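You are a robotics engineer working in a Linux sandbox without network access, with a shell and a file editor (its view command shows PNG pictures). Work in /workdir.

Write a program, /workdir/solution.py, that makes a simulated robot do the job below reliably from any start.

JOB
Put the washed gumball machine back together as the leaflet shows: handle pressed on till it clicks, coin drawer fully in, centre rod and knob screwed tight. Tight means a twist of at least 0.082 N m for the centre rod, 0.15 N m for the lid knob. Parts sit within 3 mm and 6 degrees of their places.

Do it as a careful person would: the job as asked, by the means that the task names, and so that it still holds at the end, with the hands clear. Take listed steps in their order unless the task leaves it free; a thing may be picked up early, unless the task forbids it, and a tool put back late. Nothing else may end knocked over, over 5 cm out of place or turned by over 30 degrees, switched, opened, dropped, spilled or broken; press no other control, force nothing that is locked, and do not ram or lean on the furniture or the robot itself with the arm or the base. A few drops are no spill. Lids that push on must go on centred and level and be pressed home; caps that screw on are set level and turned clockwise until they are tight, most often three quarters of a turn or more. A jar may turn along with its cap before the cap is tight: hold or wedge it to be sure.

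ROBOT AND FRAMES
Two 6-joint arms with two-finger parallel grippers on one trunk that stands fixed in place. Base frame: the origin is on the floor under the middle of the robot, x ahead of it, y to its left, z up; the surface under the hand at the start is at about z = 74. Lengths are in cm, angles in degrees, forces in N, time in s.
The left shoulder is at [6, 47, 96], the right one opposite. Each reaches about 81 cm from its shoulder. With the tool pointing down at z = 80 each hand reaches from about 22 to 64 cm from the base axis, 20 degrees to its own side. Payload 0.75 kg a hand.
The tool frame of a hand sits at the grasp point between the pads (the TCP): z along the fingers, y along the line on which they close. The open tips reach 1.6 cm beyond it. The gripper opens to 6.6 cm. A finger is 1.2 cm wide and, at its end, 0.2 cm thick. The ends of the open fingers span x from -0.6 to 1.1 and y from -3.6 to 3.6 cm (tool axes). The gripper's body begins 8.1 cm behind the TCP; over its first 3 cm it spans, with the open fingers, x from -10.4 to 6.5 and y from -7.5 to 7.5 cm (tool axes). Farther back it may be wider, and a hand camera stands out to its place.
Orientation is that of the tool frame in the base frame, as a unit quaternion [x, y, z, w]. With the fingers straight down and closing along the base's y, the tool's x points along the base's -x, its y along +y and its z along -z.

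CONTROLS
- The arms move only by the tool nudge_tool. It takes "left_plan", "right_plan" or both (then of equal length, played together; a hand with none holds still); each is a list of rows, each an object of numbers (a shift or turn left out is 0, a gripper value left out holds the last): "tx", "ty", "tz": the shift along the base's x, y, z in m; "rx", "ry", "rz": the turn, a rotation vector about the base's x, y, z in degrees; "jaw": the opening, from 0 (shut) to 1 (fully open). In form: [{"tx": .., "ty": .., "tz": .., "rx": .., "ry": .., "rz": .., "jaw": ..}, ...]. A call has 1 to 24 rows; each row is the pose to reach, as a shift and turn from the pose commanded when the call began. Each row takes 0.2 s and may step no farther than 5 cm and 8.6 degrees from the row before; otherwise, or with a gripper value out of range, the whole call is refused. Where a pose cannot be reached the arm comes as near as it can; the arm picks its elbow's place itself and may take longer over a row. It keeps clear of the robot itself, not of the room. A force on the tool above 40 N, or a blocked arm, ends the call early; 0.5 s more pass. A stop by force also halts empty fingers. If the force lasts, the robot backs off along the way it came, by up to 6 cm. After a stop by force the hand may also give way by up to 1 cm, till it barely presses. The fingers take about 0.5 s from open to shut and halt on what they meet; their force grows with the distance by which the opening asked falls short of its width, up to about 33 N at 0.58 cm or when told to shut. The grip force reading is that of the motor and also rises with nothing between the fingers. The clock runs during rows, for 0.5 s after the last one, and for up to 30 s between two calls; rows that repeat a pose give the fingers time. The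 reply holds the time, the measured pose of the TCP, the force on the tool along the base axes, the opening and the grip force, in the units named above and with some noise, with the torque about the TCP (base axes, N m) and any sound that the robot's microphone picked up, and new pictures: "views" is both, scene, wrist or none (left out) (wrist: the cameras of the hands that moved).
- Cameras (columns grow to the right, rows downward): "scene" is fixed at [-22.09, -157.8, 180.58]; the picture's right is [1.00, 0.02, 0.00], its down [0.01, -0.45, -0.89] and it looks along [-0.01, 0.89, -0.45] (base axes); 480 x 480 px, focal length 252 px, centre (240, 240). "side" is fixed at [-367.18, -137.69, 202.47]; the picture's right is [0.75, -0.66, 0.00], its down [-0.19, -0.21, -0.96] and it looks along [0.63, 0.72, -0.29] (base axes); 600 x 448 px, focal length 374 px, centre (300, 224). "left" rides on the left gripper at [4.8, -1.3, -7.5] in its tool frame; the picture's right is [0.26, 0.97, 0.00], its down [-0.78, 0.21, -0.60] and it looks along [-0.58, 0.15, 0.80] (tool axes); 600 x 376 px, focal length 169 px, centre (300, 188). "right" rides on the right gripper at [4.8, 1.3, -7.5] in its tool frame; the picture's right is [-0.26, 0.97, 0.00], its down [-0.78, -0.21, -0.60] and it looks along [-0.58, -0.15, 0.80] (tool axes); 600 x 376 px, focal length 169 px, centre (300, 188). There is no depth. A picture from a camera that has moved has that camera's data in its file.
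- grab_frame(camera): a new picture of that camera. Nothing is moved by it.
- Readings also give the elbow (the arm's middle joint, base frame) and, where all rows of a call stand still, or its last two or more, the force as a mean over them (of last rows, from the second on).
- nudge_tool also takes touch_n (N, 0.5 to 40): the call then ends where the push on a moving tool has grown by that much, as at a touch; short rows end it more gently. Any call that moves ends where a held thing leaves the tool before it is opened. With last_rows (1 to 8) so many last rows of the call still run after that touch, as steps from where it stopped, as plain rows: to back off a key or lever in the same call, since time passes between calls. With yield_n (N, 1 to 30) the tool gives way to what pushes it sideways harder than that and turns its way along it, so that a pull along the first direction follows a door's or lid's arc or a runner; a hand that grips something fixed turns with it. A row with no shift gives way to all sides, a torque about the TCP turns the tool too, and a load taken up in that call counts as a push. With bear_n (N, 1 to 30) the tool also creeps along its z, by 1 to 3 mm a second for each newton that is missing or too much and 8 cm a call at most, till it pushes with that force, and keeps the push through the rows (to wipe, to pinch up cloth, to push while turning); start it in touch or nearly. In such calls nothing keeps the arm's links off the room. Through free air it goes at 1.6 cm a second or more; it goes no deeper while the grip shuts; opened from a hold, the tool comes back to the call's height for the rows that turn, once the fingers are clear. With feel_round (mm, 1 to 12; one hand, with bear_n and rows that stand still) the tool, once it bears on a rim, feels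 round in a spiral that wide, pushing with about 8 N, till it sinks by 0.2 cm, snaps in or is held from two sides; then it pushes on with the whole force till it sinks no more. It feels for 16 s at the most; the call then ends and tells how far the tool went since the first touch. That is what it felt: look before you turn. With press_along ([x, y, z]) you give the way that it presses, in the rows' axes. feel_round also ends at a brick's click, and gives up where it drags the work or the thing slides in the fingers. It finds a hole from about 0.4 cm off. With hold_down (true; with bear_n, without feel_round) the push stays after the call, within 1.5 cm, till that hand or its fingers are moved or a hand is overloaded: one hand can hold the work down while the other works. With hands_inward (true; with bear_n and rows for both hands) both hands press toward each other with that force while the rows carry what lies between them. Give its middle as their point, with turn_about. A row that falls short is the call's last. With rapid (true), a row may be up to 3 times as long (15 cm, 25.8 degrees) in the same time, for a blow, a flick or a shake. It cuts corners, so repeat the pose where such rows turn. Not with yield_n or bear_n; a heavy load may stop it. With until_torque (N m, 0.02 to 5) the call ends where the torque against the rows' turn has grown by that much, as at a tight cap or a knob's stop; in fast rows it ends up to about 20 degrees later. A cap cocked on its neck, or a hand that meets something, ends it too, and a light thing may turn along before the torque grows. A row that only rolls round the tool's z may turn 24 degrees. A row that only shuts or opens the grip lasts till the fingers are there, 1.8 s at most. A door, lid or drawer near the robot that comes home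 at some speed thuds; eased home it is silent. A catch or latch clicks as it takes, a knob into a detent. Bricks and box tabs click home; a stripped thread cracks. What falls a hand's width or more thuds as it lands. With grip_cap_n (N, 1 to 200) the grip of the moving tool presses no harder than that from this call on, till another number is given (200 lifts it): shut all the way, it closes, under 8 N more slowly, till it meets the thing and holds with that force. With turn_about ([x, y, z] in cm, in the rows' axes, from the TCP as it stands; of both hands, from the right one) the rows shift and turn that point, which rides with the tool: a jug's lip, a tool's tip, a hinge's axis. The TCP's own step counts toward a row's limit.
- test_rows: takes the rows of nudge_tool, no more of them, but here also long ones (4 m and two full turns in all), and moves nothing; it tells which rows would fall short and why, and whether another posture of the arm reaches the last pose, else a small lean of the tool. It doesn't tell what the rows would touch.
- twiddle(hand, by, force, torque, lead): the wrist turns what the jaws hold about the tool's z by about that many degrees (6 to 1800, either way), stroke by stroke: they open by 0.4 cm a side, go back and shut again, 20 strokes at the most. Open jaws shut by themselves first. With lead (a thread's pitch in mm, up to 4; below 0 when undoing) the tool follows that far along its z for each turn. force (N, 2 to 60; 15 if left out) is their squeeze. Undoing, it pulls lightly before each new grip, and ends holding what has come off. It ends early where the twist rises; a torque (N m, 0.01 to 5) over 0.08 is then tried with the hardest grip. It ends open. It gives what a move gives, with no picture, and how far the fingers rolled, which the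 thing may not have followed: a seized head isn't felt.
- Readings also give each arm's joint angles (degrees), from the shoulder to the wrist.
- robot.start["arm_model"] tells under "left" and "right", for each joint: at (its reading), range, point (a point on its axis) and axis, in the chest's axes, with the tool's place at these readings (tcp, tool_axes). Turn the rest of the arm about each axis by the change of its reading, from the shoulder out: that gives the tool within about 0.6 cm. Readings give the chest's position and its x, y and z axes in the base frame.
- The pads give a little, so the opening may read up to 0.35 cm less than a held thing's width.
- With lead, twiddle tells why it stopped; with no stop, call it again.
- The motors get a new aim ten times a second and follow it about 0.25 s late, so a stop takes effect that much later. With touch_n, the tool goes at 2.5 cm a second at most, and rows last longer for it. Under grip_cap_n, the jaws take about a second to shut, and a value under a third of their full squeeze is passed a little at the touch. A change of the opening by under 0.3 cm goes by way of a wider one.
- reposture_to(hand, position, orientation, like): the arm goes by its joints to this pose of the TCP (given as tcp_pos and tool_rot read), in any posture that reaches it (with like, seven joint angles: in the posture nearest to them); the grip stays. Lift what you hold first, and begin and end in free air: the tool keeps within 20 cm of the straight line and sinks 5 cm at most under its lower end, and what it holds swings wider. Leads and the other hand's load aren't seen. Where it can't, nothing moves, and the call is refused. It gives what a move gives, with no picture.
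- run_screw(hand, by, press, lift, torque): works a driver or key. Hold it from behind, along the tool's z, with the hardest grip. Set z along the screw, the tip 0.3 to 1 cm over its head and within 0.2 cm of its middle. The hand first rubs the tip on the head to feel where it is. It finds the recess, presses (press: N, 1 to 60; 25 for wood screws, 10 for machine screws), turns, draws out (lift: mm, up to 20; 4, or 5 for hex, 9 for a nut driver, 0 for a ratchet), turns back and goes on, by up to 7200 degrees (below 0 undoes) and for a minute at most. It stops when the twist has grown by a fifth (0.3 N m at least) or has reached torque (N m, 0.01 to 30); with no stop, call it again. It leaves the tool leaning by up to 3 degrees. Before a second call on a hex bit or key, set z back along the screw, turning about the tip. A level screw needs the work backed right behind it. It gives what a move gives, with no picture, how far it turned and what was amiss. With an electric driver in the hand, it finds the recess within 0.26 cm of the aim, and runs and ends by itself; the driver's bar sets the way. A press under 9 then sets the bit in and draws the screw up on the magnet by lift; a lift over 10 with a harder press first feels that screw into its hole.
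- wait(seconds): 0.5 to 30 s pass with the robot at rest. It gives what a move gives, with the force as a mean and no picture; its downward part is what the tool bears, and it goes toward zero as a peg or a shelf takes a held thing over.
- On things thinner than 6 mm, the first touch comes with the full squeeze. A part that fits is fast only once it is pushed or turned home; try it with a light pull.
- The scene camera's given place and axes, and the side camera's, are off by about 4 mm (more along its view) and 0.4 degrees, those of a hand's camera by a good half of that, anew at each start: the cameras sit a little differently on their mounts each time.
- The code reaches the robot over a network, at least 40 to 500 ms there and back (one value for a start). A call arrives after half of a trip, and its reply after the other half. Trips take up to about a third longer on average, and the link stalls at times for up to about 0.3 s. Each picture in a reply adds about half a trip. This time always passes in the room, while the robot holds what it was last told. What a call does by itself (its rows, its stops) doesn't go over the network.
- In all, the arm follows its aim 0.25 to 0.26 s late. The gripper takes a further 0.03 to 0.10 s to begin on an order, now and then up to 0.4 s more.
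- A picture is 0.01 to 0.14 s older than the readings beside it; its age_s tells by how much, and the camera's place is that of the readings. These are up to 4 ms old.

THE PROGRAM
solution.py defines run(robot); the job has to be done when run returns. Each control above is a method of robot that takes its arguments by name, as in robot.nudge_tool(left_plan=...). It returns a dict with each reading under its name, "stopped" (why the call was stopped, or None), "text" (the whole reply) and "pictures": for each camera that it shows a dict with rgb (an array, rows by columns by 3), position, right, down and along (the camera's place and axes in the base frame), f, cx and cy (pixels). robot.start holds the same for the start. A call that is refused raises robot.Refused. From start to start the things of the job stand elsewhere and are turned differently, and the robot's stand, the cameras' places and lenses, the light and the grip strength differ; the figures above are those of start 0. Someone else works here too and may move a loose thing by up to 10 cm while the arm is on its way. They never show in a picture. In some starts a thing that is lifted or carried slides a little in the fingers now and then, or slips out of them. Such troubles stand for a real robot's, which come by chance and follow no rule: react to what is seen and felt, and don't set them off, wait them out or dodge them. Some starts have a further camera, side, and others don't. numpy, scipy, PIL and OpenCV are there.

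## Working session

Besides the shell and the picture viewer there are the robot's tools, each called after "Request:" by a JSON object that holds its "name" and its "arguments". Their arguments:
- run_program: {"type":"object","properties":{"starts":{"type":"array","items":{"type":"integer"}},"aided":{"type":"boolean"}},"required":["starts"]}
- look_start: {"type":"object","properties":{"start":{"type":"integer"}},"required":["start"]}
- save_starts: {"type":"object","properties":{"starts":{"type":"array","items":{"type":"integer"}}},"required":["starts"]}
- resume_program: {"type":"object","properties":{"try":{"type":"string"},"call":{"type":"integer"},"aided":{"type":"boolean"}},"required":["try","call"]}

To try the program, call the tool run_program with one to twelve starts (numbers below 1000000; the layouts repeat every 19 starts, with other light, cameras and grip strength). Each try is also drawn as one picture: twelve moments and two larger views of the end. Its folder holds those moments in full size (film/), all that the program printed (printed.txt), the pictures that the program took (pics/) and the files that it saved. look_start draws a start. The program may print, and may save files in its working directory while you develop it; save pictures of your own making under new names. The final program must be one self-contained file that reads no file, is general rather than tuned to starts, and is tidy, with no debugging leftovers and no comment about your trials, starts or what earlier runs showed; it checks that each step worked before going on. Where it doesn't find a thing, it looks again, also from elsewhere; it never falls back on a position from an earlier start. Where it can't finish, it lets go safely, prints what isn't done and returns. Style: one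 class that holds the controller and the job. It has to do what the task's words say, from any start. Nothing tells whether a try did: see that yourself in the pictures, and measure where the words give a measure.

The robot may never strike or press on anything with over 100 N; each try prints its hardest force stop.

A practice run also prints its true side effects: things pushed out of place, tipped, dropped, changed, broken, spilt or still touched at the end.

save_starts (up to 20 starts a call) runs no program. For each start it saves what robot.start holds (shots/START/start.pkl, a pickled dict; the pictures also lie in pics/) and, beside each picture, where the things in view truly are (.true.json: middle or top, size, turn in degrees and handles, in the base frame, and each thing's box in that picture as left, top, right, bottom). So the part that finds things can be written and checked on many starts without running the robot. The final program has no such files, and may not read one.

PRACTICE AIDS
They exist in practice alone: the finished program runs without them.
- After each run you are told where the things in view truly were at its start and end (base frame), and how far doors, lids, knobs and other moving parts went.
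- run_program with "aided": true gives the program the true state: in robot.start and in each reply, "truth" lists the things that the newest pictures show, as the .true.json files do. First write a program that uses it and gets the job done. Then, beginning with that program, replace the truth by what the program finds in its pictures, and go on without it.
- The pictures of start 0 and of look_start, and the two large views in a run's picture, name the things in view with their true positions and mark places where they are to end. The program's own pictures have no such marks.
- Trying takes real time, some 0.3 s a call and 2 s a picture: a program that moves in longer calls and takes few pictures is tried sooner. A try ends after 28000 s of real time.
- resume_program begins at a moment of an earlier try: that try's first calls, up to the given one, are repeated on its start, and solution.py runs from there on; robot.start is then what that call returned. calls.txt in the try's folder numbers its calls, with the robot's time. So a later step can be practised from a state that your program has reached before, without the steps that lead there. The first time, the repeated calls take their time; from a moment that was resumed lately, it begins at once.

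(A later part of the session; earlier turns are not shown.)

```bash
cd /workdir && cat src/f_holds.py src/g_core.py
```

```text
# ---------------------------------------------------------------- how the parts are held and put in

ROUND, FLATS = np.arange(0, 360, 20), np.arange(30, 390, 60)
CENTRED = np.array([0.08, 0, 0.8])  # a pinch on the wrist's axis, for what is screwed
LEANS = np.array([-58, -50, -40, -25, -10, 0, 10, 20, 30, 40, 47])
LOW, UPRIGHT, SKEWS = LEANS[:2], LEANS[2:], (0, -22, 22)


def grasps(contact, width, azimuths, leans=LEANS, about=(0,), skews=(0,), best=5, spare=1.8, final=True, pinch=PINCH,
           extra=0.0):
    """Grasps in a part's frame. The fingertips meet at contact and close along y turned by the azimuth; the hand
    leans away from its camera's side; about repeats all that round the part's axis. The hand may approach skewed,
    and then turns the part as it shuts. Only final grasps can fit the part."""
    about, azimuth, lean, skew = grid(about, azimuths, leans, skews)
    fields = dict(tool=(4, 4), approach=(4, 4), pinch=3, cost=(), width=(), opening=(), about=(), lean=(), skew=(), final=())
    found = np.recarray(len(lean), [(name, bool if name == 'final' else float, shape) for name, shape in fields.items()])
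    found.tool, found.approach = (spin(Z, about) @ pose(contact) @ spin(Z, azimuth + k * skew) @ spin(Y, 180 + lean) @ pose(-pinch)
                                  for k in (0, 1))
    found.cost = np.minimum(((lean - best) / 25) ** 2, np.abs(lean - best) / 15) + np.abs(skew) / 6 + extra
    found.width, found.opening = width, np.minimum(width + spare + 0.6 * (skew != 0), OPEN)
    found.final, found.pinch, found.about, found.lean, found.skew = final, pinch, about, lean, skew
    return found


def hub_grasps(height, width, leans):
    return [grasps((0, 0, height), width, ROUND, leans), grasps((0, 0, height), width, ROUND, np.setdiff1d(LEANS, leans), final=False)]


GRASPS = {name: np.concatenate(families).view(np.recarray) for name, families in dict(
    body=[grasps((0, 5.15, 7.2), 0.7, [0, 180], np.r_[UPRIGHT, 54, 60], about=[0, 90, 180, 270], spare=2.3)],
    drawer=[grasps((3.2, 0, 1.45), 1.12, [0], [25, 30, 35, 40, 45], best=38),
            grasps((-1.2, 0, 1.4), 3.96, [0, 180], skews=SKEWS, final=False),
            grasps((-3.9, 0, 1.6), 0.3, [90, 270], UPRIGHT, final=False),
            grasps((3.65, 0, 1.45), 1.12, [180], LOW, skews=(0, -22, 22, -40, 40), final=False, extra=1),
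            grasps((-3, 0, 1.5), 3.96, [0], LOW, skews=(0, -20, 20, -35, 35), final=False, extra=1),
            grasps((-1.05, 1.5, 1.5), 5.99, [270], LOW, final=False, extra=5),
            grasps((-1.05, -1.5, 1.5), 5.99, [90], LOW, final=False, extra=5)],
    chute=[grasps((0, -0.1, 1.4), 3.1, [270], [25, 30, 35, 40, 45], best=35),
           grasps((0, -0.2, 1.5), 3.1, [270], LEANS[5:], skews=SKEWS, final=False),
           grasps((0, -0.2, 1.5), 3.1, [90], LEANS[:6], skews=SKEWS, final=False),
           grasps((0, 1.31, 1.9), 5, [90, 270], spare=1.6, final=False),
           grasps((0, 1.31, 3), 0.38, [0, 180], skews=SKEWS, final=False)],
    plate=[grasps((0, 1.66, 1.25), 3, [90], [30, 35, 40, 45], best=42),
           grasps((0, 1.66, 1.25), 3, [90, 270], skews=SKEWS, final=False),
           grasps((0, 1.66, 1.3), 1.33, [0, 180], spare=1.3, final=False)],
    handle=[grasps((0, 0, 1.75), 3.8, [90], [25, 30, 35, 40, 45], about=[0, 180], best=36),
            grasps((0, 0, 1.75), 3.8, [90, 270], final=False),
            grasps((0, 0, 1.85), 1.08, [0, 180], skews=(0, -25, 25, -45, 45), final=False)],
    wheel=hub_grasps(1.75, 2.78, UPRIGHT), baffle=hub_grasps(1.1, 2.26, UPRIGHT), lid=hub_grasps(1.95, 2.64, UPRIGHT[:5]),
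    rod=[grasps((0, 0, 10), 1.21, FLATS, [0], best=0, pinch=CENTRED),
         grasps((0, 0, 10), 1.21, FLATS, [-62, -54, -47, -40, -30, -20, 58], skews=(0, -18, 18), best=0, extra=2.5)],
    ring=[grasps((0, 5.24, 1.5), 0.45, [0, 180], UPRIGHT, about=ROUND, spare=1.6)],
    globe=[grasps((0, 3.85, 9.75), 0.3, [0, 180], np.r_[UPRIGHT, 54], about=ROUND, spare=2.2)],
    knob=[grasps((0, 0, 1.05), 2.56, ROUND, [0], pinch=CENTRED), grasps((0, 0, 0.9), 2.56, ROUND, final=False)]).items()}


def stage(out, aside=(0, 0, 0), tilt=(0, 0, 0), within=0.05):
    """A pose on the way in: how far the nose is before the entry, its offset and tilt, and its tolerance (body's axes)."""
    return SimpleNamespace(out=out, aside=np.array(aside), tilt=np.array(tilt), within=np.array(within))


def entry(way, gates, play, clear=0, nose=(0, 0, 0), stages=None, guide='body', spare=1.2, wiggle=0):
    """From its seat a part comes out along way (body's frame); it passes narrow places at the gates and is free beyond
    them and clear. Its nose (own frame) goes in first, with about this play, by these stages. Guide is the part that
    it has to be lined up with, spare how far the fingers may open on it, and wiggle how far it is turned to find a notch."""
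    stages = stages or [stage(0.17, within=0.05 + 0.07 * np.abs(way)), stage(-0.45, within=0.25)]
    return SimpleNamespace(way=way, gates=gates, play=np.array(play), clear=max([clear] + gates), nose=nose, stages=stages,
                           guide=guide, spare=spare, wiggle=wiggle)


DOWN_THE_FACE = [stage(0.75, (0, -0.25, 0), within=(0.2, 0.15, 0.3)),
                 stage(0.25, (0, -0.25, 0), within=(0.15, 0.15, 0.12)),
                 stage(0.2, (0, 0.1, 0), within=(0.04, 0.17, 0.12)),
                 stage(-0.4, (0, 0.1, 0), within=0.22)]
CORNER_FIRST = [stage(0.2, (0, -0.25, -0.3), (0, -7, 4.5), (0.15, 0.12, 0.1)),
                stage(-0.17, (0, -0.25, -0.3), (0, -7, 4.5), (0.08, 0.2, 0.2)),
                stage(-0.17, (0, 0.3, 0.6), (0, -7, 4.5), (0.15, 0.25, 0.25)),
                stage(-0.8, (0, 0.25, 0.95), (0, -1, 2), 0.55)]
EDGE_FIRST = [stage(0.25, (0, -0.55, 0), (-5, 0, 0), (0.1, 0.15, 0.15)),
              stage(-0.3, (0, -0.55, 0), (-5, 0, 0), (0.15, 0.2, 0.15)),
              stage(-0.35, (0, 0.4, 0), (-5, 0, 0), (0.2, 0.35, 0.2)),
              stage(-0.9, (0, 0.3, 0), within=0.5)]
LEVEL = (0.11, 0.11, 0)
ENTRIES = dict(
    drawer=entry(X, [5.71], (0, 0.1, 0.1), nose=(-4.05, 1.98, 2.19), stages=CORNER_FIRST),
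    chute=entry(Z, [8], (0.12, 0, 0), nose=(0, 1.5, 0), stages=DOWN_THE_FACE),
    plate=entry(Z, [4.6], (0.12, 0, 0), nose=(0, -2.4, 0), stages=DOWN_THE_FACE, spare=0.4),
    handle=entry(-Y, [0.9], (0.08, 0, 0.08), stages=[stage(0.4, within=(0.05, 0.15, 0.05)), stage(-0.6)], guide='plate'),
    wheel=entry(Z, [2.8, 2], LEVEL), baffle=entry(Z, [0.8], LEVEL, wiggle=6), rod=entry(Z, [2.1], LEVEL),
    ring=entry(Z, [0.4], LEVEL, 13.4), globe=entry(Z, [0.9], (0.2, 0.2, 0), 12.7, (0, 4.8, 0), EDGE_FIRST),
    lid=entry(Z, [2, 0.7], LEVEL, 3, guide='rod'), knob=entry(Z, [], LEVEL, 0.7, guide='rod'))
# A thread starts this far above its seat. So many strokes must stop, each followed by a brisk turn in which the fingers
# may slip, before the part is tried with the proof torque (N m).
THREADS = dict(rod=SimpleNamespace(start=0.6, stops=1, brisk_turn=0, proof=0.14),
               knob=SimpleNamespace(start=0.7, stops=3, brisk_turn=45, proof=0.16))
HANGING = ('ring', 'globe')  # held by their wall, so that they sag in the fingers
HUBBED = ('wheel', 'baffle')  # held by a round hub, so that they may twist in the fingers


def symmetries(name):
    """The turns of the body's frame that leave the part's seat as it is."""
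    seat = PARTS[name].seat
    return seat @ spin(Z, np.arange(0, 360, 20 if name == 'rod' else PARTS[name].period or 20)) @ inverse(seat)


def is_home(name, miss):
    """Whether a part that is this step away from its seat counts as in place."""
    period = PARTS[name].period
    turned = period and name not in THREADS and abs(wrap(miss[5], period)) > 5
    return norm(miss[:3]) < 0.3 and norm(miss[3:5]) < 3.5 and not turned


# ---------------------------------------------------------------- the controller and the job

ARM_DOUBT = np.r_[1.5, 1.5, 1.5, 3, 3, 3, 0, 0.05, 0.3, 0.5, 0.5, 0, 0.04, 0.04, 0.06, 0.2, 0.2, 0.2] + 1e-4
READING_NOISE = spread(0.04, 0.15)
# Doubts of a held part's pose: as just gripped, at rest, after sliding and after swivelling in the pinch.
GRIPPED, STILL = spread(0.08, 0.04, 0.08, 0.8, 1.5, 0.8), spread(0.06, 0.01, 0.06, 0.1, 1.2, 0.1)
SLID, SWUNG = spread(0.3, 0.02, 0.3, 0.4, 2.5, 0.4), spread(0.08, 0.02, 0.08, 0.3, 3.5, 0.3)
SIDE_PARTS = ('drawer', 'chute', 'plate', 'handle')
STAGES = (['drawer'], ['chute', 'plate', 'handle'], ['wheel', 'baffle', 'rod', 'ring', 'globe', 'lid', 'knob'])
SWEEP = 9  # how far the machine reaches from its axis
PARKED = np.array([5, -35, 105, 0, 90, 0.])


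class Assembler:
    """Finds the parts, calibrates the arms on them, and assembles the machine. A step that fails raises RuntimeError."""

    def __init__(self, robot):
        self.robot = robot
        self.random = np.random.default_rng(1)
        self.arms = {side: SimpleNamespace(side=side, errors=slice(18 * k, 18 * k + 18), held=None, job=None, friction=np.c_[np.zeros(6), PLAY],
                                           friction_doubt=np.diag([0.25, 0.1]) * PLAY[:, None, None] ** 2)
                     for k, side in enumerate(SIDES)}
        self.clicks, self.handle_clicked = 0, False
        self.take_readings(robot.start)
        self.guess = np.r_[np.zeros(36), TABLE]
        self.guess_doubt = np.r_[ARM_DOUBT, ARM_DOUBT, 0.3]
        self.estimate, self.covariance = self.guess.copy(), np.diag(self.guess_doubt ** 2)
        self.sightings, self.spots, self.fitted, self.ignored, self.lost = [], {}, [], [], set()
        self.machine, self.setbacks, self.absences, self.homes, self.under_way = PARTS['body'].model, [], [], {}, None
        self.turn_evidence = {}
        self.views, self.backdrop, self.unknown = [], shift(70, 0, TABLE) @ spin(Y, 25), [solid((20, 120), 100, (0, TABLE + 15))]
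        for arm in self.arms.values():
            arm.aim, arm.aim_known = arm.read, False
            self.find_mount(arm, robot.start['pictures'][arm.side])

    # ------------------------------------------------------------ readings and plain moves

    def take_readings(self, reply):
        self.reply = reply
        self.clicks += any(word in reply['text'].partition('heard:')[2].split('\n')[0] for word in ('snap', 'click'))
        for side, arm in self.arms.items():
            arm.read, arm.gap = read_angles(side, reply), reply[side + '_finger_gap']

    def angles(self, arm, read=None):
        return true_angles(arm.side, self.estimate[arm.errors], arm.read if read is None else read)

    def readings_for(self, arm, q):
        return q - (self.angles(arm, q) - q)

    def tool(self, arm):
        return tool_at(arm.side, self.angles(arm))

    def other(self, arm):
        return next(a for a in self.arms.values() if a is not arm)

    def command(self, control, arm, **arguments):
        """Calls a control that moves the arm by itself, after which its aim is known only roughly."""
        self.take_readings(getattr(self.robot, control)(**arguments))
        arm.aim, arm.aim_known = arm.read, False
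        if arm.held and ('left the tool' in (self.reply['stopped'] or '') or arm.gap < min(0.12, arm.held_gap - 0.25)):
            name, arm.held = arm.held, None
            self.new_spot(name, self.tool(arm) @ arm.hold)
            self.lose(name, 'slipped out of the fingers')

    def lose(self, name, why):
        """Ends the step; the part has to be found again."""
        self.lost |= {name, 'rest'} if name == 'rod' else {name}
        self.views = []
        raise RuntimeError('the %s %s' % (PARTS[name].title, why))

    def send(self, arm, aims, gap=None, turn_limit=8.3, **options):
        """Rows that aim the joints at these readings. Tells whether they ran to their end."""
        corners = np.r_[[arm.aim], aims]
        poses = tool_at(arm.side, corners)
        steps = step_between(poses[:-1], poses[1:])
        turns = np.maximum(norm(steps[:, 3:]), np.abs(np.diff(corners, axis=0)).max(1))
        pieces = np.maximum(norm(steps[:, :3]) / 4.8, turns / turn_limit).astype(int) + 1
        aims = np.concatenate([np.linspace(a, b, n + 1)[1:] for a, b, n in zip(corners, aims, pieces)])
        for rows in np.array_split(aims, -(-len(aims) // 24)):
            origin, poses = tool_at(arm.side, arm.aim), tool_at(arm.side, rows)
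            steps = np.c_[(poses[:, :3, 3] - origin[:3, 3]) / 100, rotvec(poses @ inverse(origin))]
            plan = [dict(zip(('tx', 'ty', 'tz', 'rx', 'ry', 'rz'), step.tolist())) for step in steps]
            if gap is not None:
                plan[0]['jaw'], gap = float(np.clip(gap / OPEN, 0, 1)), None
            known = arm.aim_known
            self.command('nudge_tool', arm, **{arm.side + '_plan': plan}, **options)
            if self.reply['stopped']:
                return False
            arm.aim, arm.aim_known = rows[-1], known
        return True

    def slack(self, arm, q):
        """By how much the joints' aim must differ from their readings for the arm to bear only itself."""
        return arm.friction[:, 0] + DROOP * gravity_loads(arm.side, q)

    def follow(self, arm, path, gap=None, free=True, force=(0, 0, 0)):
        """Moves through rows of joint angles, each aim leading by the friction that the joint has to overcome."""
        if not arm.aim_known:
            self.reposture(arm, self.angles(arm))
        readings, way, ways = self.readings_for(arm, path), np.zeros(6), []
        steps = np.diff(np.r_[[arm.read], readings], axis=0)
        for step, ahead in zip(steps, np.cumsum(steps[::-1], 0)[::-1]):
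            way = np.where(np.abs(step) + np.abs(ahead) > 0.03, np.sign(step), way)
            ways.append(way)
        play = arm.friction[:, 1] + DRAG * np.abs(gravity_loads(arm.side, readings))
        push = lead_for(arm.side, readings[-1], force)
        aims = readings + self.slack(arm, readings) + np.array(ways) * play
        rest = readings[-1] + self.slack(arm, readings[-1]) + push
        aims = np.r_[aims, aims[-1] + np.outer([0.33, 0.67, 1], push)] if push.any() else aims
        done = self.send(arm, np.r_[aims, aims[-1:], aims[-1:], [rest]], gap)
        if done and free:
            self.learn_friction(arm, way, readings[-1] - arm.read, np.abs(steps).sum(0))
        return done

    def learn_friction(self, arm, way, shortfall, distance):
        """Kalman step for the middle and half width of each joint's dead band."""
        doubt = arm.friction_doubt + np.diag([1, 0.3]) * (PLAY ** 2 * (0.01 + 0.08 * min(distance.max() / 20, 1)))[:, None, None]
        slope = np.stack([np.abs(way), way], 1)
        cross = (doubt @ slope[..., None])[..., 0]
        gain = cross / (dot(slope, cross) + 0.13 ** 2 + (0.1 * min(distance.max() / 10, 1)) ** 2)[:, None]
        arm.friction += gain * np.clip(shortfall, -0.6, 0.6)[:, None]
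        arm.friction[:, 1] = np.clip(arm.friction[:, 1], 0.2 * PLAY, 2 * PLAY)
        arm.friction_doubt = doubt - gain[:, :, None] * cross[:, None]

    def paced(self, arm, corners, pace):
        """Rows along a line through joint space, at most pace cm apart, that start and end gently."""
< truncated lines 241-343 >
...pot=self.spots[name], seen=found.seen,
                                              knowledge=(knowledge + knowledge.T) / 2))
        for _ in range(3):
            self.improve_estimate()

    def improve_estimate(self):
        """One robust Gauss-Newton step over all sightings."""
        normal = np.diag(self.guess_doubt ** -2.0)
        pull = normal @ (self.guess - self.estimate)
        for arm in self.arms.values():
            own = [s for s in self.sightings if s.side == arm.side]
            if not own:
                continue
            seen, slopes, unknowns = self.expected(arm, *(np.array(v) for v in zip(*[(s.read, s.spot.at, s.spot.lie) for s in own])))
            misses = step_between(seen, np.array([s.seen for s in own]))
            for s, slope, index, miss in zip(own, slopes, unknowns, misses):
                s.misfit = miss @ s.knowledge @ miss
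                weight = s.knowledge / (1 + getattr(s, 'tried', 0) * s.misfit / 25)
                s.tried = 1
                normal[np.ix_(index, index)] += slope.T @ weight @ slope
                pull[index] += slope.T @ weight @ miss
        self.covariance = np.linalg.inv(normal)
        self.estimate = self.estimate + self.covariance @ pull

    # ------------------------------------------------------------ looking

    def view_of(self, arm, picture):
        return SimpleNamespace(side=arm.side, read=arm.read, focal=picture['f'],
                               centre=np.array([picture['cx'], picture['cy']]) - 0.5,
                               image=cv2.GaussianBlur(picture['rgb'].astype(np.float32), (0, 0), 0.6),
                               mask=np.zeros(picture['rgb'].shape[:2], np.uint8))

    def find_mount(self, arm, picture):
        tool = inverse(given_pose(picture)) @ tool_at(arm.side, arm.read)
        arm.lens = self.view_of(arm, picture)
        found = fit(arm.lens, sampled(finger_shape(arm.gap), 0.15), tool, seen_from(tool, spread(0.25, 0.2)))
        arm.mount = inverse(found.seen if found.worth > 0.5 else tool)
        arm.lens.mask = finger_mask(arm.lens, arm.mount, 0)

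    def picture(self, arm):
        view = self.view_of(arm, self.robot.grab_frame(camera=arm.side)['pictures'][arm.side])
        view.mask = finger_mask(view, self.mount(arm), arm.gap)
        return view

    def blockers(self, view, name, seen):
        """Triangles, in the camera's frame, of the other parts that may stand in front of one that has pose seen."""
        arm, back = self.arms[view.side], inverse(self.camera(view))
        faces = [NO_FACES]
        if arm.held not in (None, name):
            faces.append(carry(inverse(self.mount(arm)) @ arm.hold, PARTS[arm.held].model['faces']))
        for other in set(self.lying()) - self.lost - {name}:
            there = back @ self.where(other)
            if norm(np.cross(there[:3, 3], unit(seen[:3, 3]))) < 14 and there[2, 3] < seen[2, 3] + 12:
                faces.append(carry(there, self.model_of(other)['faces']))
        return np.concatenate(faces)

    def model_of(self, name):
        return self.machine if name == 'body' else PARTS[name].model

    def lying(self):
        """The parts that lie on the table."""
        held = [arm.held for arm in self.arms.values()]
        return [name for name in self.spots if name not in held and name not in self.fitted]

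    def measure(self, view, name):
        """Fits a part on the table in a picture. Gives its pose as this camera sees it, or None if it is not there."""
        seen, doubt = (v[0] for v in self.foresee(self.arms[view.side], view.read[None], name))
        found = fit(view, self.model_of(name), seen, 2 * (doubt + seen_from(seen, READING_NOISE)), self.blockers(view, name, seen))
        if not convincing(found):
            return None
        self.record(view, name, found)
        return self.camera(view) @ found.seen

    def check_turn(self, view, name):
        """A part may look much alike after a quarter or half turn. Adds up the evidence for each, till one clearly leads."""
        (seen,), (doubt,) = self.foresee(self.arms[view.side], view.read[None], name)
        turns, blockers = spin(Z, np.arange(0, 360, 90)), self.blockers(view, name, seen)
        fits = [fit(view, self.model_of(name), seen @ t, seen_from(t, 2 * doubt + spread(0.2, 0.5)), blockers) for t in turns]
        evidence = self.turn_evidence.pop(name) + np.array([found.evidence for found in fits]) * any(map(convincing, fits))
        best = evidence.argmax()
        if evidence[best] < np.sort(evidence)[-2] + 60:
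            self.turn_evidence[name] = np.roll(evidence, -best)
        if best:
            self.new_spot(name, self.where(name) @ turns[best], (0.7, 0.7, 6))
            raise RuntimeError('the %s lies another way round' % PARTS[name].title)

    def fit_held(self, view, hold, doubt):
        """Fits the held part; doubt is the covariance of its pose about the fingertips, in the tool's axes."""
        arm = self.arms[view.side]
        seen = inverse(self.mount(arm)) @ hold
        doubt = seen_from(pose(-arm.grasp.pinch) @ hold, doubt) + spread(0, 0, 0, 0, 0, 4) * (arm.held in HUBBED and doubt.any())
        found = fit(view, self.model_of(arm.held), seen, doubt, self.blockers(view, arm.held, seen))
        found.hold = self.mount(arm) @ found.seen
        return found

    def measure_held(self, view, doubt=None):
        """Checks how the part sits in the hand. Unless a doubt is given, it counts as moved only on clear evidence."""
        arm = self.arms[view.side]
        best = self.fit_held(view, arm.hold, spread(0, 0) if doubt is None else doubt)
        rivals = [(self.fit_held(view, arm.hold, STILL), 0.08)] if doubt is None else []

        def swivelled(axis, angles):
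            return pose(arm.grasp.pinch) @ spin(axis, np.outer(angles, (1, -1)).ravel()) @ pose(-arm.grasp.pinch) @ arm.hold

        if arm.held in HANGING:
            rivals += [(self.fit_held(view, hold, GRIPPED), 0.04) for hold in swivelled(X, [1, 3, 5.5, 8])]
        if best.worth < 0.75 * arm.clearness:
            rivals += [(self.fit_held(view, arm.hold, SLID), 0.13)]
            rivals += [(self.fit_held(view, hold, SWUNG), 0.16) for hold in swivelled(Y, [6, 13, 21, 30])]
        weight = max(best.weight, 5)
        best = max([(best, 0)] + rivals, key=lambda rival: rival[0].evidence - rival[1] * weight)[0]
        if best.worth > 0.3:
            arm.hold, arm.clearness = best.hold, max(best.worth, 0.5 * (arm.clearness + best.worth), 0.55)
        return best.worth > 0.3

    # ------------------------------------------------------------ keeping clear

    def obstacles(self, skip=(), close=None, body=None):
        """Poses and blocks of the table, the robot's stand, what stands behind the parts, and the parts.
        With close, the fingers' ends may come near the table and the parts so named; body puts the machine elsewhere."""
        blocks = [(shift(z=self.estimate[36]), solid(200, 200, (-50, 0)), close is not None and 'close'),
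                  (np.eye(4), solid((-30, 19), 67, (0, 84)), None), (self.backdrop, solid((0, 60), 100, 60), None)]
        blocks += [(pose(shoulder(side)), disc(8, -15, 6), 'base') for side in SIDES] + [(np.eye(4), block, None) for block in self.unknown]
        blocks += [(self.where(name), disc(PARTS[name].reach + 7, 0, 2 * PARTS[name].solids[0].half[2]), None)
                   for name in self.lost if name in self.spots]
        machine = ['body'] + self.fitted if body is not None else []
        return blocks + [(body @ PARTS[name].seat if name in machine else self.where(name), block, name in (close or ()) and 'close')
                         for name in self.lying() + self.fitted if name not in (*skip, *self.ignored) for block in PARTS[name].solids]

    def balls(self, arm, gap=None):
        """Balls that cover the hand and what it holds, in the tool's frame."""
        balls = hand_balls(arm.side, arm.gap if gap is None else gap)
        return np.r_[balls, balls_at(arm.held, arm.hold)] if arm.held else balls

    def clearance(self, arm, q, balls, obstacles, alone=False):
        """For each posture, the middles of the arm's balls and how far each is from touching anything."""
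        middles, radii = arm_balls(arm.side, q, balls)
        room = np.full(middles.shape[:-1], 30.0)
        low, high = middles.reshape(-1, 3).min(0), middles.reshape(-1, 3).max(0)
        for place, block, kind in obstacles:
            middle = carry(place, block.middle)
            if norm(middle - np.clip(middle, low, high)) < norm(block.half) + 9:
                own = slice(6 * (kind == 'close'), len(balls) if kind == 'base' else None)
                room[..., own] = np.minimum(room[..., own], distance_to(block, carry(inverse(place), middles[..., own, :])))
        if not alone:
            other = self.other(arm)
            theirs, sizes = arm_balls(other.side, self.angles(other), self.balls(other))
            near = norm(theirs - np.clip(theirs, low, high)) < 16
            if near.any():
                room = np.minimum(room, (norm(middles[..., None, :] - theirs[near]) - sizes[near]).min(-1) - 1)
        return middles, room - radii

    def route(self, arm, goal, balls, care=1.0):
        """Corners of a free path through joint space, found in a road map whose roads are checked as needed."""
        start, obstacles = self.angles(arm), self.obstacles()
        ends, end_room = self.clearance(arm, np.array([start, goal]), balls, obstacles)
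        margin = care * np.where(balls_are_fine(balls), 1.8, 2.5)
        lean = angle_between(tool_at(arm.side, np.array([start, goal]))[:, :3, :3] @ arm.hold[:3, 2], Z).max() if arm.held else 0

        def free(q):
            middles, room = self.clearance(arm, q, balls, obstacles)
            needed = np.minimum(margin, (end_room - 0.15 / care + 0.15 * care * norm(middles[:, None] - ends)).min(1))
            upright = arm.held not in TOP_HEAVY or angle_between(tool_at(arm.side, q)[:, :3, :3] @ arm.hold[:3, 2], Z) < lean + 15
            return (room >= needed).all(1) & upright

        tools = tool_at(arm.side, np.array([start, goal]))
        nodes = [start, goal]
        for part, up, back in product((0, 0.33, 0.67, 1), (0, 3, 7, 12, 18, 26), (0, 7, 15)):
            q = start + part * (goal - start)
            tool = pose(tools[0, :3, 3] + part * (tools[1, :3, 3] - tools[0, :3, 3]), tool_at(arm.side, q)[:3, :3])
            if arm.held in TOP_HEAVY and lean < 20:
                top = tool[:3, :3] @ arm.hold[:3, 2]
                tool[:3, :3] = turn(np.degrees(np.cross(top, Z))) @ tool[:3, :3]
            tool[:3, 3] += up * Z + back * unit((shoulder(arm.side) - tool[:3, 3]) * (1, 1, 0))
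            nodes.append(posture_near(arm.side, tool, q))
        for end, back, up in product((0, 1), (2, 5, 9), (0, 3, 8)):
            nodes.append(posture_near(arm.side, shift(z=up) @ tools[end] @ shift(z=-back), nodes[end]))
        part = self.random.random((120, 1))
        nodes = np.r_[nodes, start + part * (goal - start) + self.random.normal((0, -15, 0, 0, 0, 0), (15, 15, 20, 25, 25, 30), (120, 6))]
        nodes = np.r_[nodes[:2], [q for q in nodes[2:] if leeway(q) > 1] or np.zeros((0, 6))]
        nodes = nodes[free(nodes) | (np.arange(len(nodes)) < 2)]
        roads = norm((nodes[:, None] - nodes) * (1, 1, 0.8, 0.4, 0.5, 0.3)) + 6 + 25 * (np.outer(nodes[:, 4], nodes[:, 4]) < 0)
        checked = set()
        for _ in range(400):
            way, before = [1], dijkstra(roads, indices=0, return_predecessors=True)[1]
            if before[1] < 0:
                break
            while way[-1]:
                way.append(before[way[-1]])
            for a, b in zip(way, way[1:]):
                if (a, b) not in checked:
                    count = int(roads[a, b] / 1.5) + 2
                    if not free(np.linspace(nodes[a], nodes[b], count)[1:-1]).all():
                        roads[a, b] = roads[b, a] = 0
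                        break
                    checked.add((a, b))
            else:
                return nodes[way[::-1]]
        if care > 0.4:
            return self.route(arm, goal, balls, care * 0.6)
        raise RuntimeError('no free way for the %s arm' % arm.side)

    def travel(self, arm, goal, gap=None):
        """Takes the arm to a posture by a free path."""
        for _ in range(3):
            corners = self.route(arm, goal, self.balls(arm, max(arm.gap, gap or 0)))
            flips = np.flatnonzero(corners[1:, 4] * corners[:-1, 4] < 0) + 1
            for k, leg in enumerate(np.split(corners, flips)):
                if k:
                    self.reposture(arm, leg[0])
                if len(leg) > 1 and not self.follow(arm, self.paced(arm, np.r_[[self.angles(arm)], leg[1:]], 2.5 if arm.held else 3.5), gap):
                    break
            if np.abs(self.angles(arm) - goal).max() < 8:
                return
        raise RuntimeError('the %s arm did not get where it was sent' % arm.side)

    def reposture(self, arm, q):
        """Goes by the joints, which passes the straight wrist and leaves the aim exactly known."""
        aim = self.readings_for(arm, q)
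        aim += self.slack(arm, aim)
        tool = tool_at(arm.side, aim)
        try:
            self.command('reposture_to', arm, hand=arm.side, position=tool[:3, 3].tolist(),
                         orientation=Rotation.from_matrix(tool[:3, :3]).as_quat().tolist(), like=np.insert(aim, 2, 0).tolist())
        except self.robot.Refused:
            raise RuntimeError('the %s arm cannot change its posture' % arm.side) from None
        if not self.reply['stopped']:
            arm.aim, arm.aim_known = aim, True

    def park(self, arm):
        if np.abs(self.angles(arm) - PARKED).max() > 8:
            self.travel(arm, PARKED)

    def effort(self, arm, q):
        """Cost of a posture: the way there, and lack of room for the joints."""
        return (0.02 * norm((q - self.angles(arm)) * (1, 1, 1, 0.6, 0.6, 0.5)) + 3 * np.exp(-np.maximum(leeway(q), 0) / 8)
                + 3 * (q[..., 4] < 0) + 0.00015 * q[..., 3] ** 2)

    def viewpoints(self, arm, target, distances, slopes, azimuths=np.arange(0, 360, 30), margin=2.0):
        """Postures from which the camera has the target in the free part of its picture, and their lines of sight."""
        distance, slope, azimuth, roll = grid(distances, slopes, azimuths, np.arange(0, 360, 30))
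        camera = pose(target) @ spin(Z, azimuth) @ spin(Y, 90 + np.array(slope)) @ spin(Z, roll) @ shift(z=-distance)
        tools = camera @ spin(X, -24) @ inverse(self.mount(arm))
        q = postures(arm.side, tools)[0]
        good = np.flatnonzero((leeway(q) > 4) & (tools[:, 2, 2] < -0.2))
        if len(good):
            good = good[self.clearance(arm, q[good], self.balls(arm), self.obstacles())[1].min(1) > margin]
        return q[good], camera[good, :3, 3]
```

```bash
cd /workdir && sed -n 122,235p src/g_core.py
```

```text
        gain = cross / (dot(slope, cross) + 0.13 ** 2 + (0.1 * min(distance.max() / 10, 1)) ** 2)[:, None]
        arm.friction += gain * np.clip(shortfall, -0.6, 0.6)[:, None]
        arm.friction[:, 1] = np.clip(arm.friction[:, 1], 0.2 * PLAY, 2 * PLAY)
        arm.friction_doubt = doubt - gain[:, :, None] * cross[:, None]

    def paced(self, arm, corners, pace):
        """Rows along a line through joint space, at most pace cm apart, that start and end gently."""
        part = np.linspace(0, 1, 41)[1:, None]
        q = np.concatenate([corners[:1]] + [a + part * (b - a) for a, b in zip(corners, corners[1:])])
        tools = tool_at(arm.side, q)
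        steps = step_between(tools[:-1], tools[1:])
        rows = np.max([norm(steps[:, :3]) / pace, norm(steps[:, 3:]) / min(2 * pace, 6.5),
                       np.abs(np.diff(q, axis=0)).max(1) / 8], 0)
        rows = np.r_[0, np.cumsum(rows + 1e-9)]
        count = int(np.ceil(rows[-1])) + 2 * (rows[-1] > 1.5)
        speed = np.minimum(np.minimum(np.arange(1, count + 1), np.arange(count, 0, -1)) / 3, 1)
        at = np.cumsum(speed) / speed.sum() * rows[-1]
        return np.stack([np.interp(at, rows, joint) for joint in q.T], 1)

    def line(self, arm, start, end, q=None):
        """Joint angles along a straight line of the tool."""
        step = step_between(start, end)
        count = int(max(norm(step[:3]) / 2, norm(step[3:]) / 6)) + 2
        path = [self.angles(arm) if q is None else q]
        for tool in moved(start, np.linspace(0, 1, count)[:, None] * step):
            path.append(posture_near(arm.side, tool, path[-1]))
        return np.array(path[1:])

    def slide(self, arm, tool, pace=1.5, gap=None, free=True, force=(0, 0, 0)):
        """Moves the tool along a straight line, and then pushes with the force."""
        path = self.line(arm, self.tool(arm), tool)
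        if leeway(path).min() < -9:
            raise RuntimeError('a short move lies out of reach')
        return self.follow(arm, self.paced(arm, path, pace), gap, free, force)

    def settle(self, arm, tool, point=PINCH, within=0.05, axes=np.eye(3), tries=7, free=True):
        """Corrects the tool's pose till a point of it (tool frame) lies within the given distances along the axes."""
        weights = np.eye(6) / 0.7
        weights[:3, :3] = tool[:3, :3].T @ axes / within
        for _ in range(tries):
            q = self.angles(arm)
            miss = step_between(tool_at(arm.side, q + np.r_[np.zeros((1, 6)), np.eye(6)]) @ pose(point), tool @ pose(point)) @ weights
            if norm(miss[0, :3]) < 1 and norm(miss[0, 3:]) < 1.3:
                break
            slope, effort = (miss[0] - miss[1:]).T, np.diag([0.1, 0.3, 0.3, 0.3, 0.3, 0.3])
            for stiff in (1e4, 0):
                step = np.linalg.solve(slope.T @ slope + effort + np.diag([0, stiff, 0, 0, 0, 0]), slope.T @ miss[0])
                if norm((miss[0] - slope @ step)[3:]) < 0.9:
                    break
            step = np.where(np.abs(step) < 0.025, 0, step)
            self.follow(arm, self.paced(arm, np.array([q, q + step]), 0.5), free=free)

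    def roll(self, arm, angle, turn_limit=23, **options):
        """Turns the hand clockwise about its own axis, by the last joint alone."""
        return self.send(arm, np.tile(arm.aim + (0, 0, 0, 0, 0, SIDES[arm.side] * angle), (3, 1)), None, turn_limit, **options)

    def grip(self, arm, gap, force=200):
        """Opens or shuts the fingers without moving the arm."""
        self.send(arm, np.tile(arm.aim, (3, 1)), gap, grip_cap_n=force)

    # ------------------------------------------------------------ calibration
    # The unknowns are each arm's errors, the table's height and the spots (x, y, heading) where parts were seen.

    def new_spot(self, name, place, doubt=(2, 2, 30), lie=None):
        """From now on the part counts as lying about at this pose; earlier sightings stay with its old spot."""
        if lie is None:
            lie = self.spots[name].lie if name in self.spots else np.eye(4)
        flat = place @ inverse(lie)
        values = [flat[0, 3], flat[1, 3], heading(flat)]
        self.spots[name] = SimpleNamespace(at=len(self.estimate) + np.arange(3), lie=lie)
        self.guess, self.estimate = np.r_[self.guess, values], np.r_[self.estimate, values]
        self.guess_doubt = np.r_[self.guess_doubt, doubt]
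        self.covariance = np.pad(self.covariance, (0, 3))
        self.covariance[-3:, -3:] = np.diag(np.square(doubt))

    def spot_in_machine(self, name, place):
        """Gives a part a spot at a pose that is not flat on the table."""
        self.new_spot(name, place, (0.2, 0.2, 3), spin(Z, -heading(place)) @ shift(*-place[:2, 3], -self.estimate[36]) @ place)

    def where(self, name):
        if name in self.fitted:
            return self.where('body') @ PARTS[name].seat
        x, y, angle = self.estimate[self.spots[name].at]
        return shift(x, y, self.estimate[36]) @ spin(Z, angle) @ self.spots[name].lie

    def camera(self, view):
        arm = self.arms[view.side]
        return moved(tool_at(arm.side, self.angles(arm, view.read)) @ arm.mount, self.estimate[arm.errors][12:])

    def mount(self, arm):
        return moved(arm.mount, self.estimate[arm.errors][12:])

    def expected(self, arm, read, at, lie):
        """Poses of spots in the camera's frame, their slopes by the unknowns that matter, and those unknowns."""
        unknowns = np.c_[np.tile(np.r_[arm.errors, 36], (len(at), 1)), at]
        v = self.estimate[unknowns] + np.r_[np.zeros((1, 22)), np.eye(22)][:, None] * 0.01
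        camera = moved(tool_at(arm.side, true_angles(arm.side, v, read)) @ arm.mount, v[..., 12:18])
        seen = inverse(camera) @ shift(v[..., 19], v[..., 20], v[..., 18]) @ spin(Z, v[..., 21]) @ lie
        return seen[0], np.moveaxis(step_between(seen[0], seen[1:]), 0, -1) / 0.01, unknowns

    def foresee(self, arm, read, name):
        """Where a part should show in the camera's frame at these readings, and the doubt of that."""
        spot = self.spots[name]
        seen, slope, unknowns = self.expected(arm, read, np.tile(spot.at, (len(read), 1)), spot.lie)
        return seen, slope @ self.covariance[np.ix_(unknowns[0], unknowns[0])] @ np.swapaxes(slope, 1, 2)

    def record(self, view, name, found):
        noise = seen_from(found.seen, READING_NOISE)
        knowledge = found.knowledge @ np.linalg.inv(np.eye(6) + noise @ found.knowledge)
        self.sightings.append(SimpleNamespace(side=view.side, read=view.read, spot=self.spots[name], seen=found.seen,
                                              knowledge=(knowledge + knowledge.T) / 2))
        for _ in range(3):
            self.improve_estimate()
```

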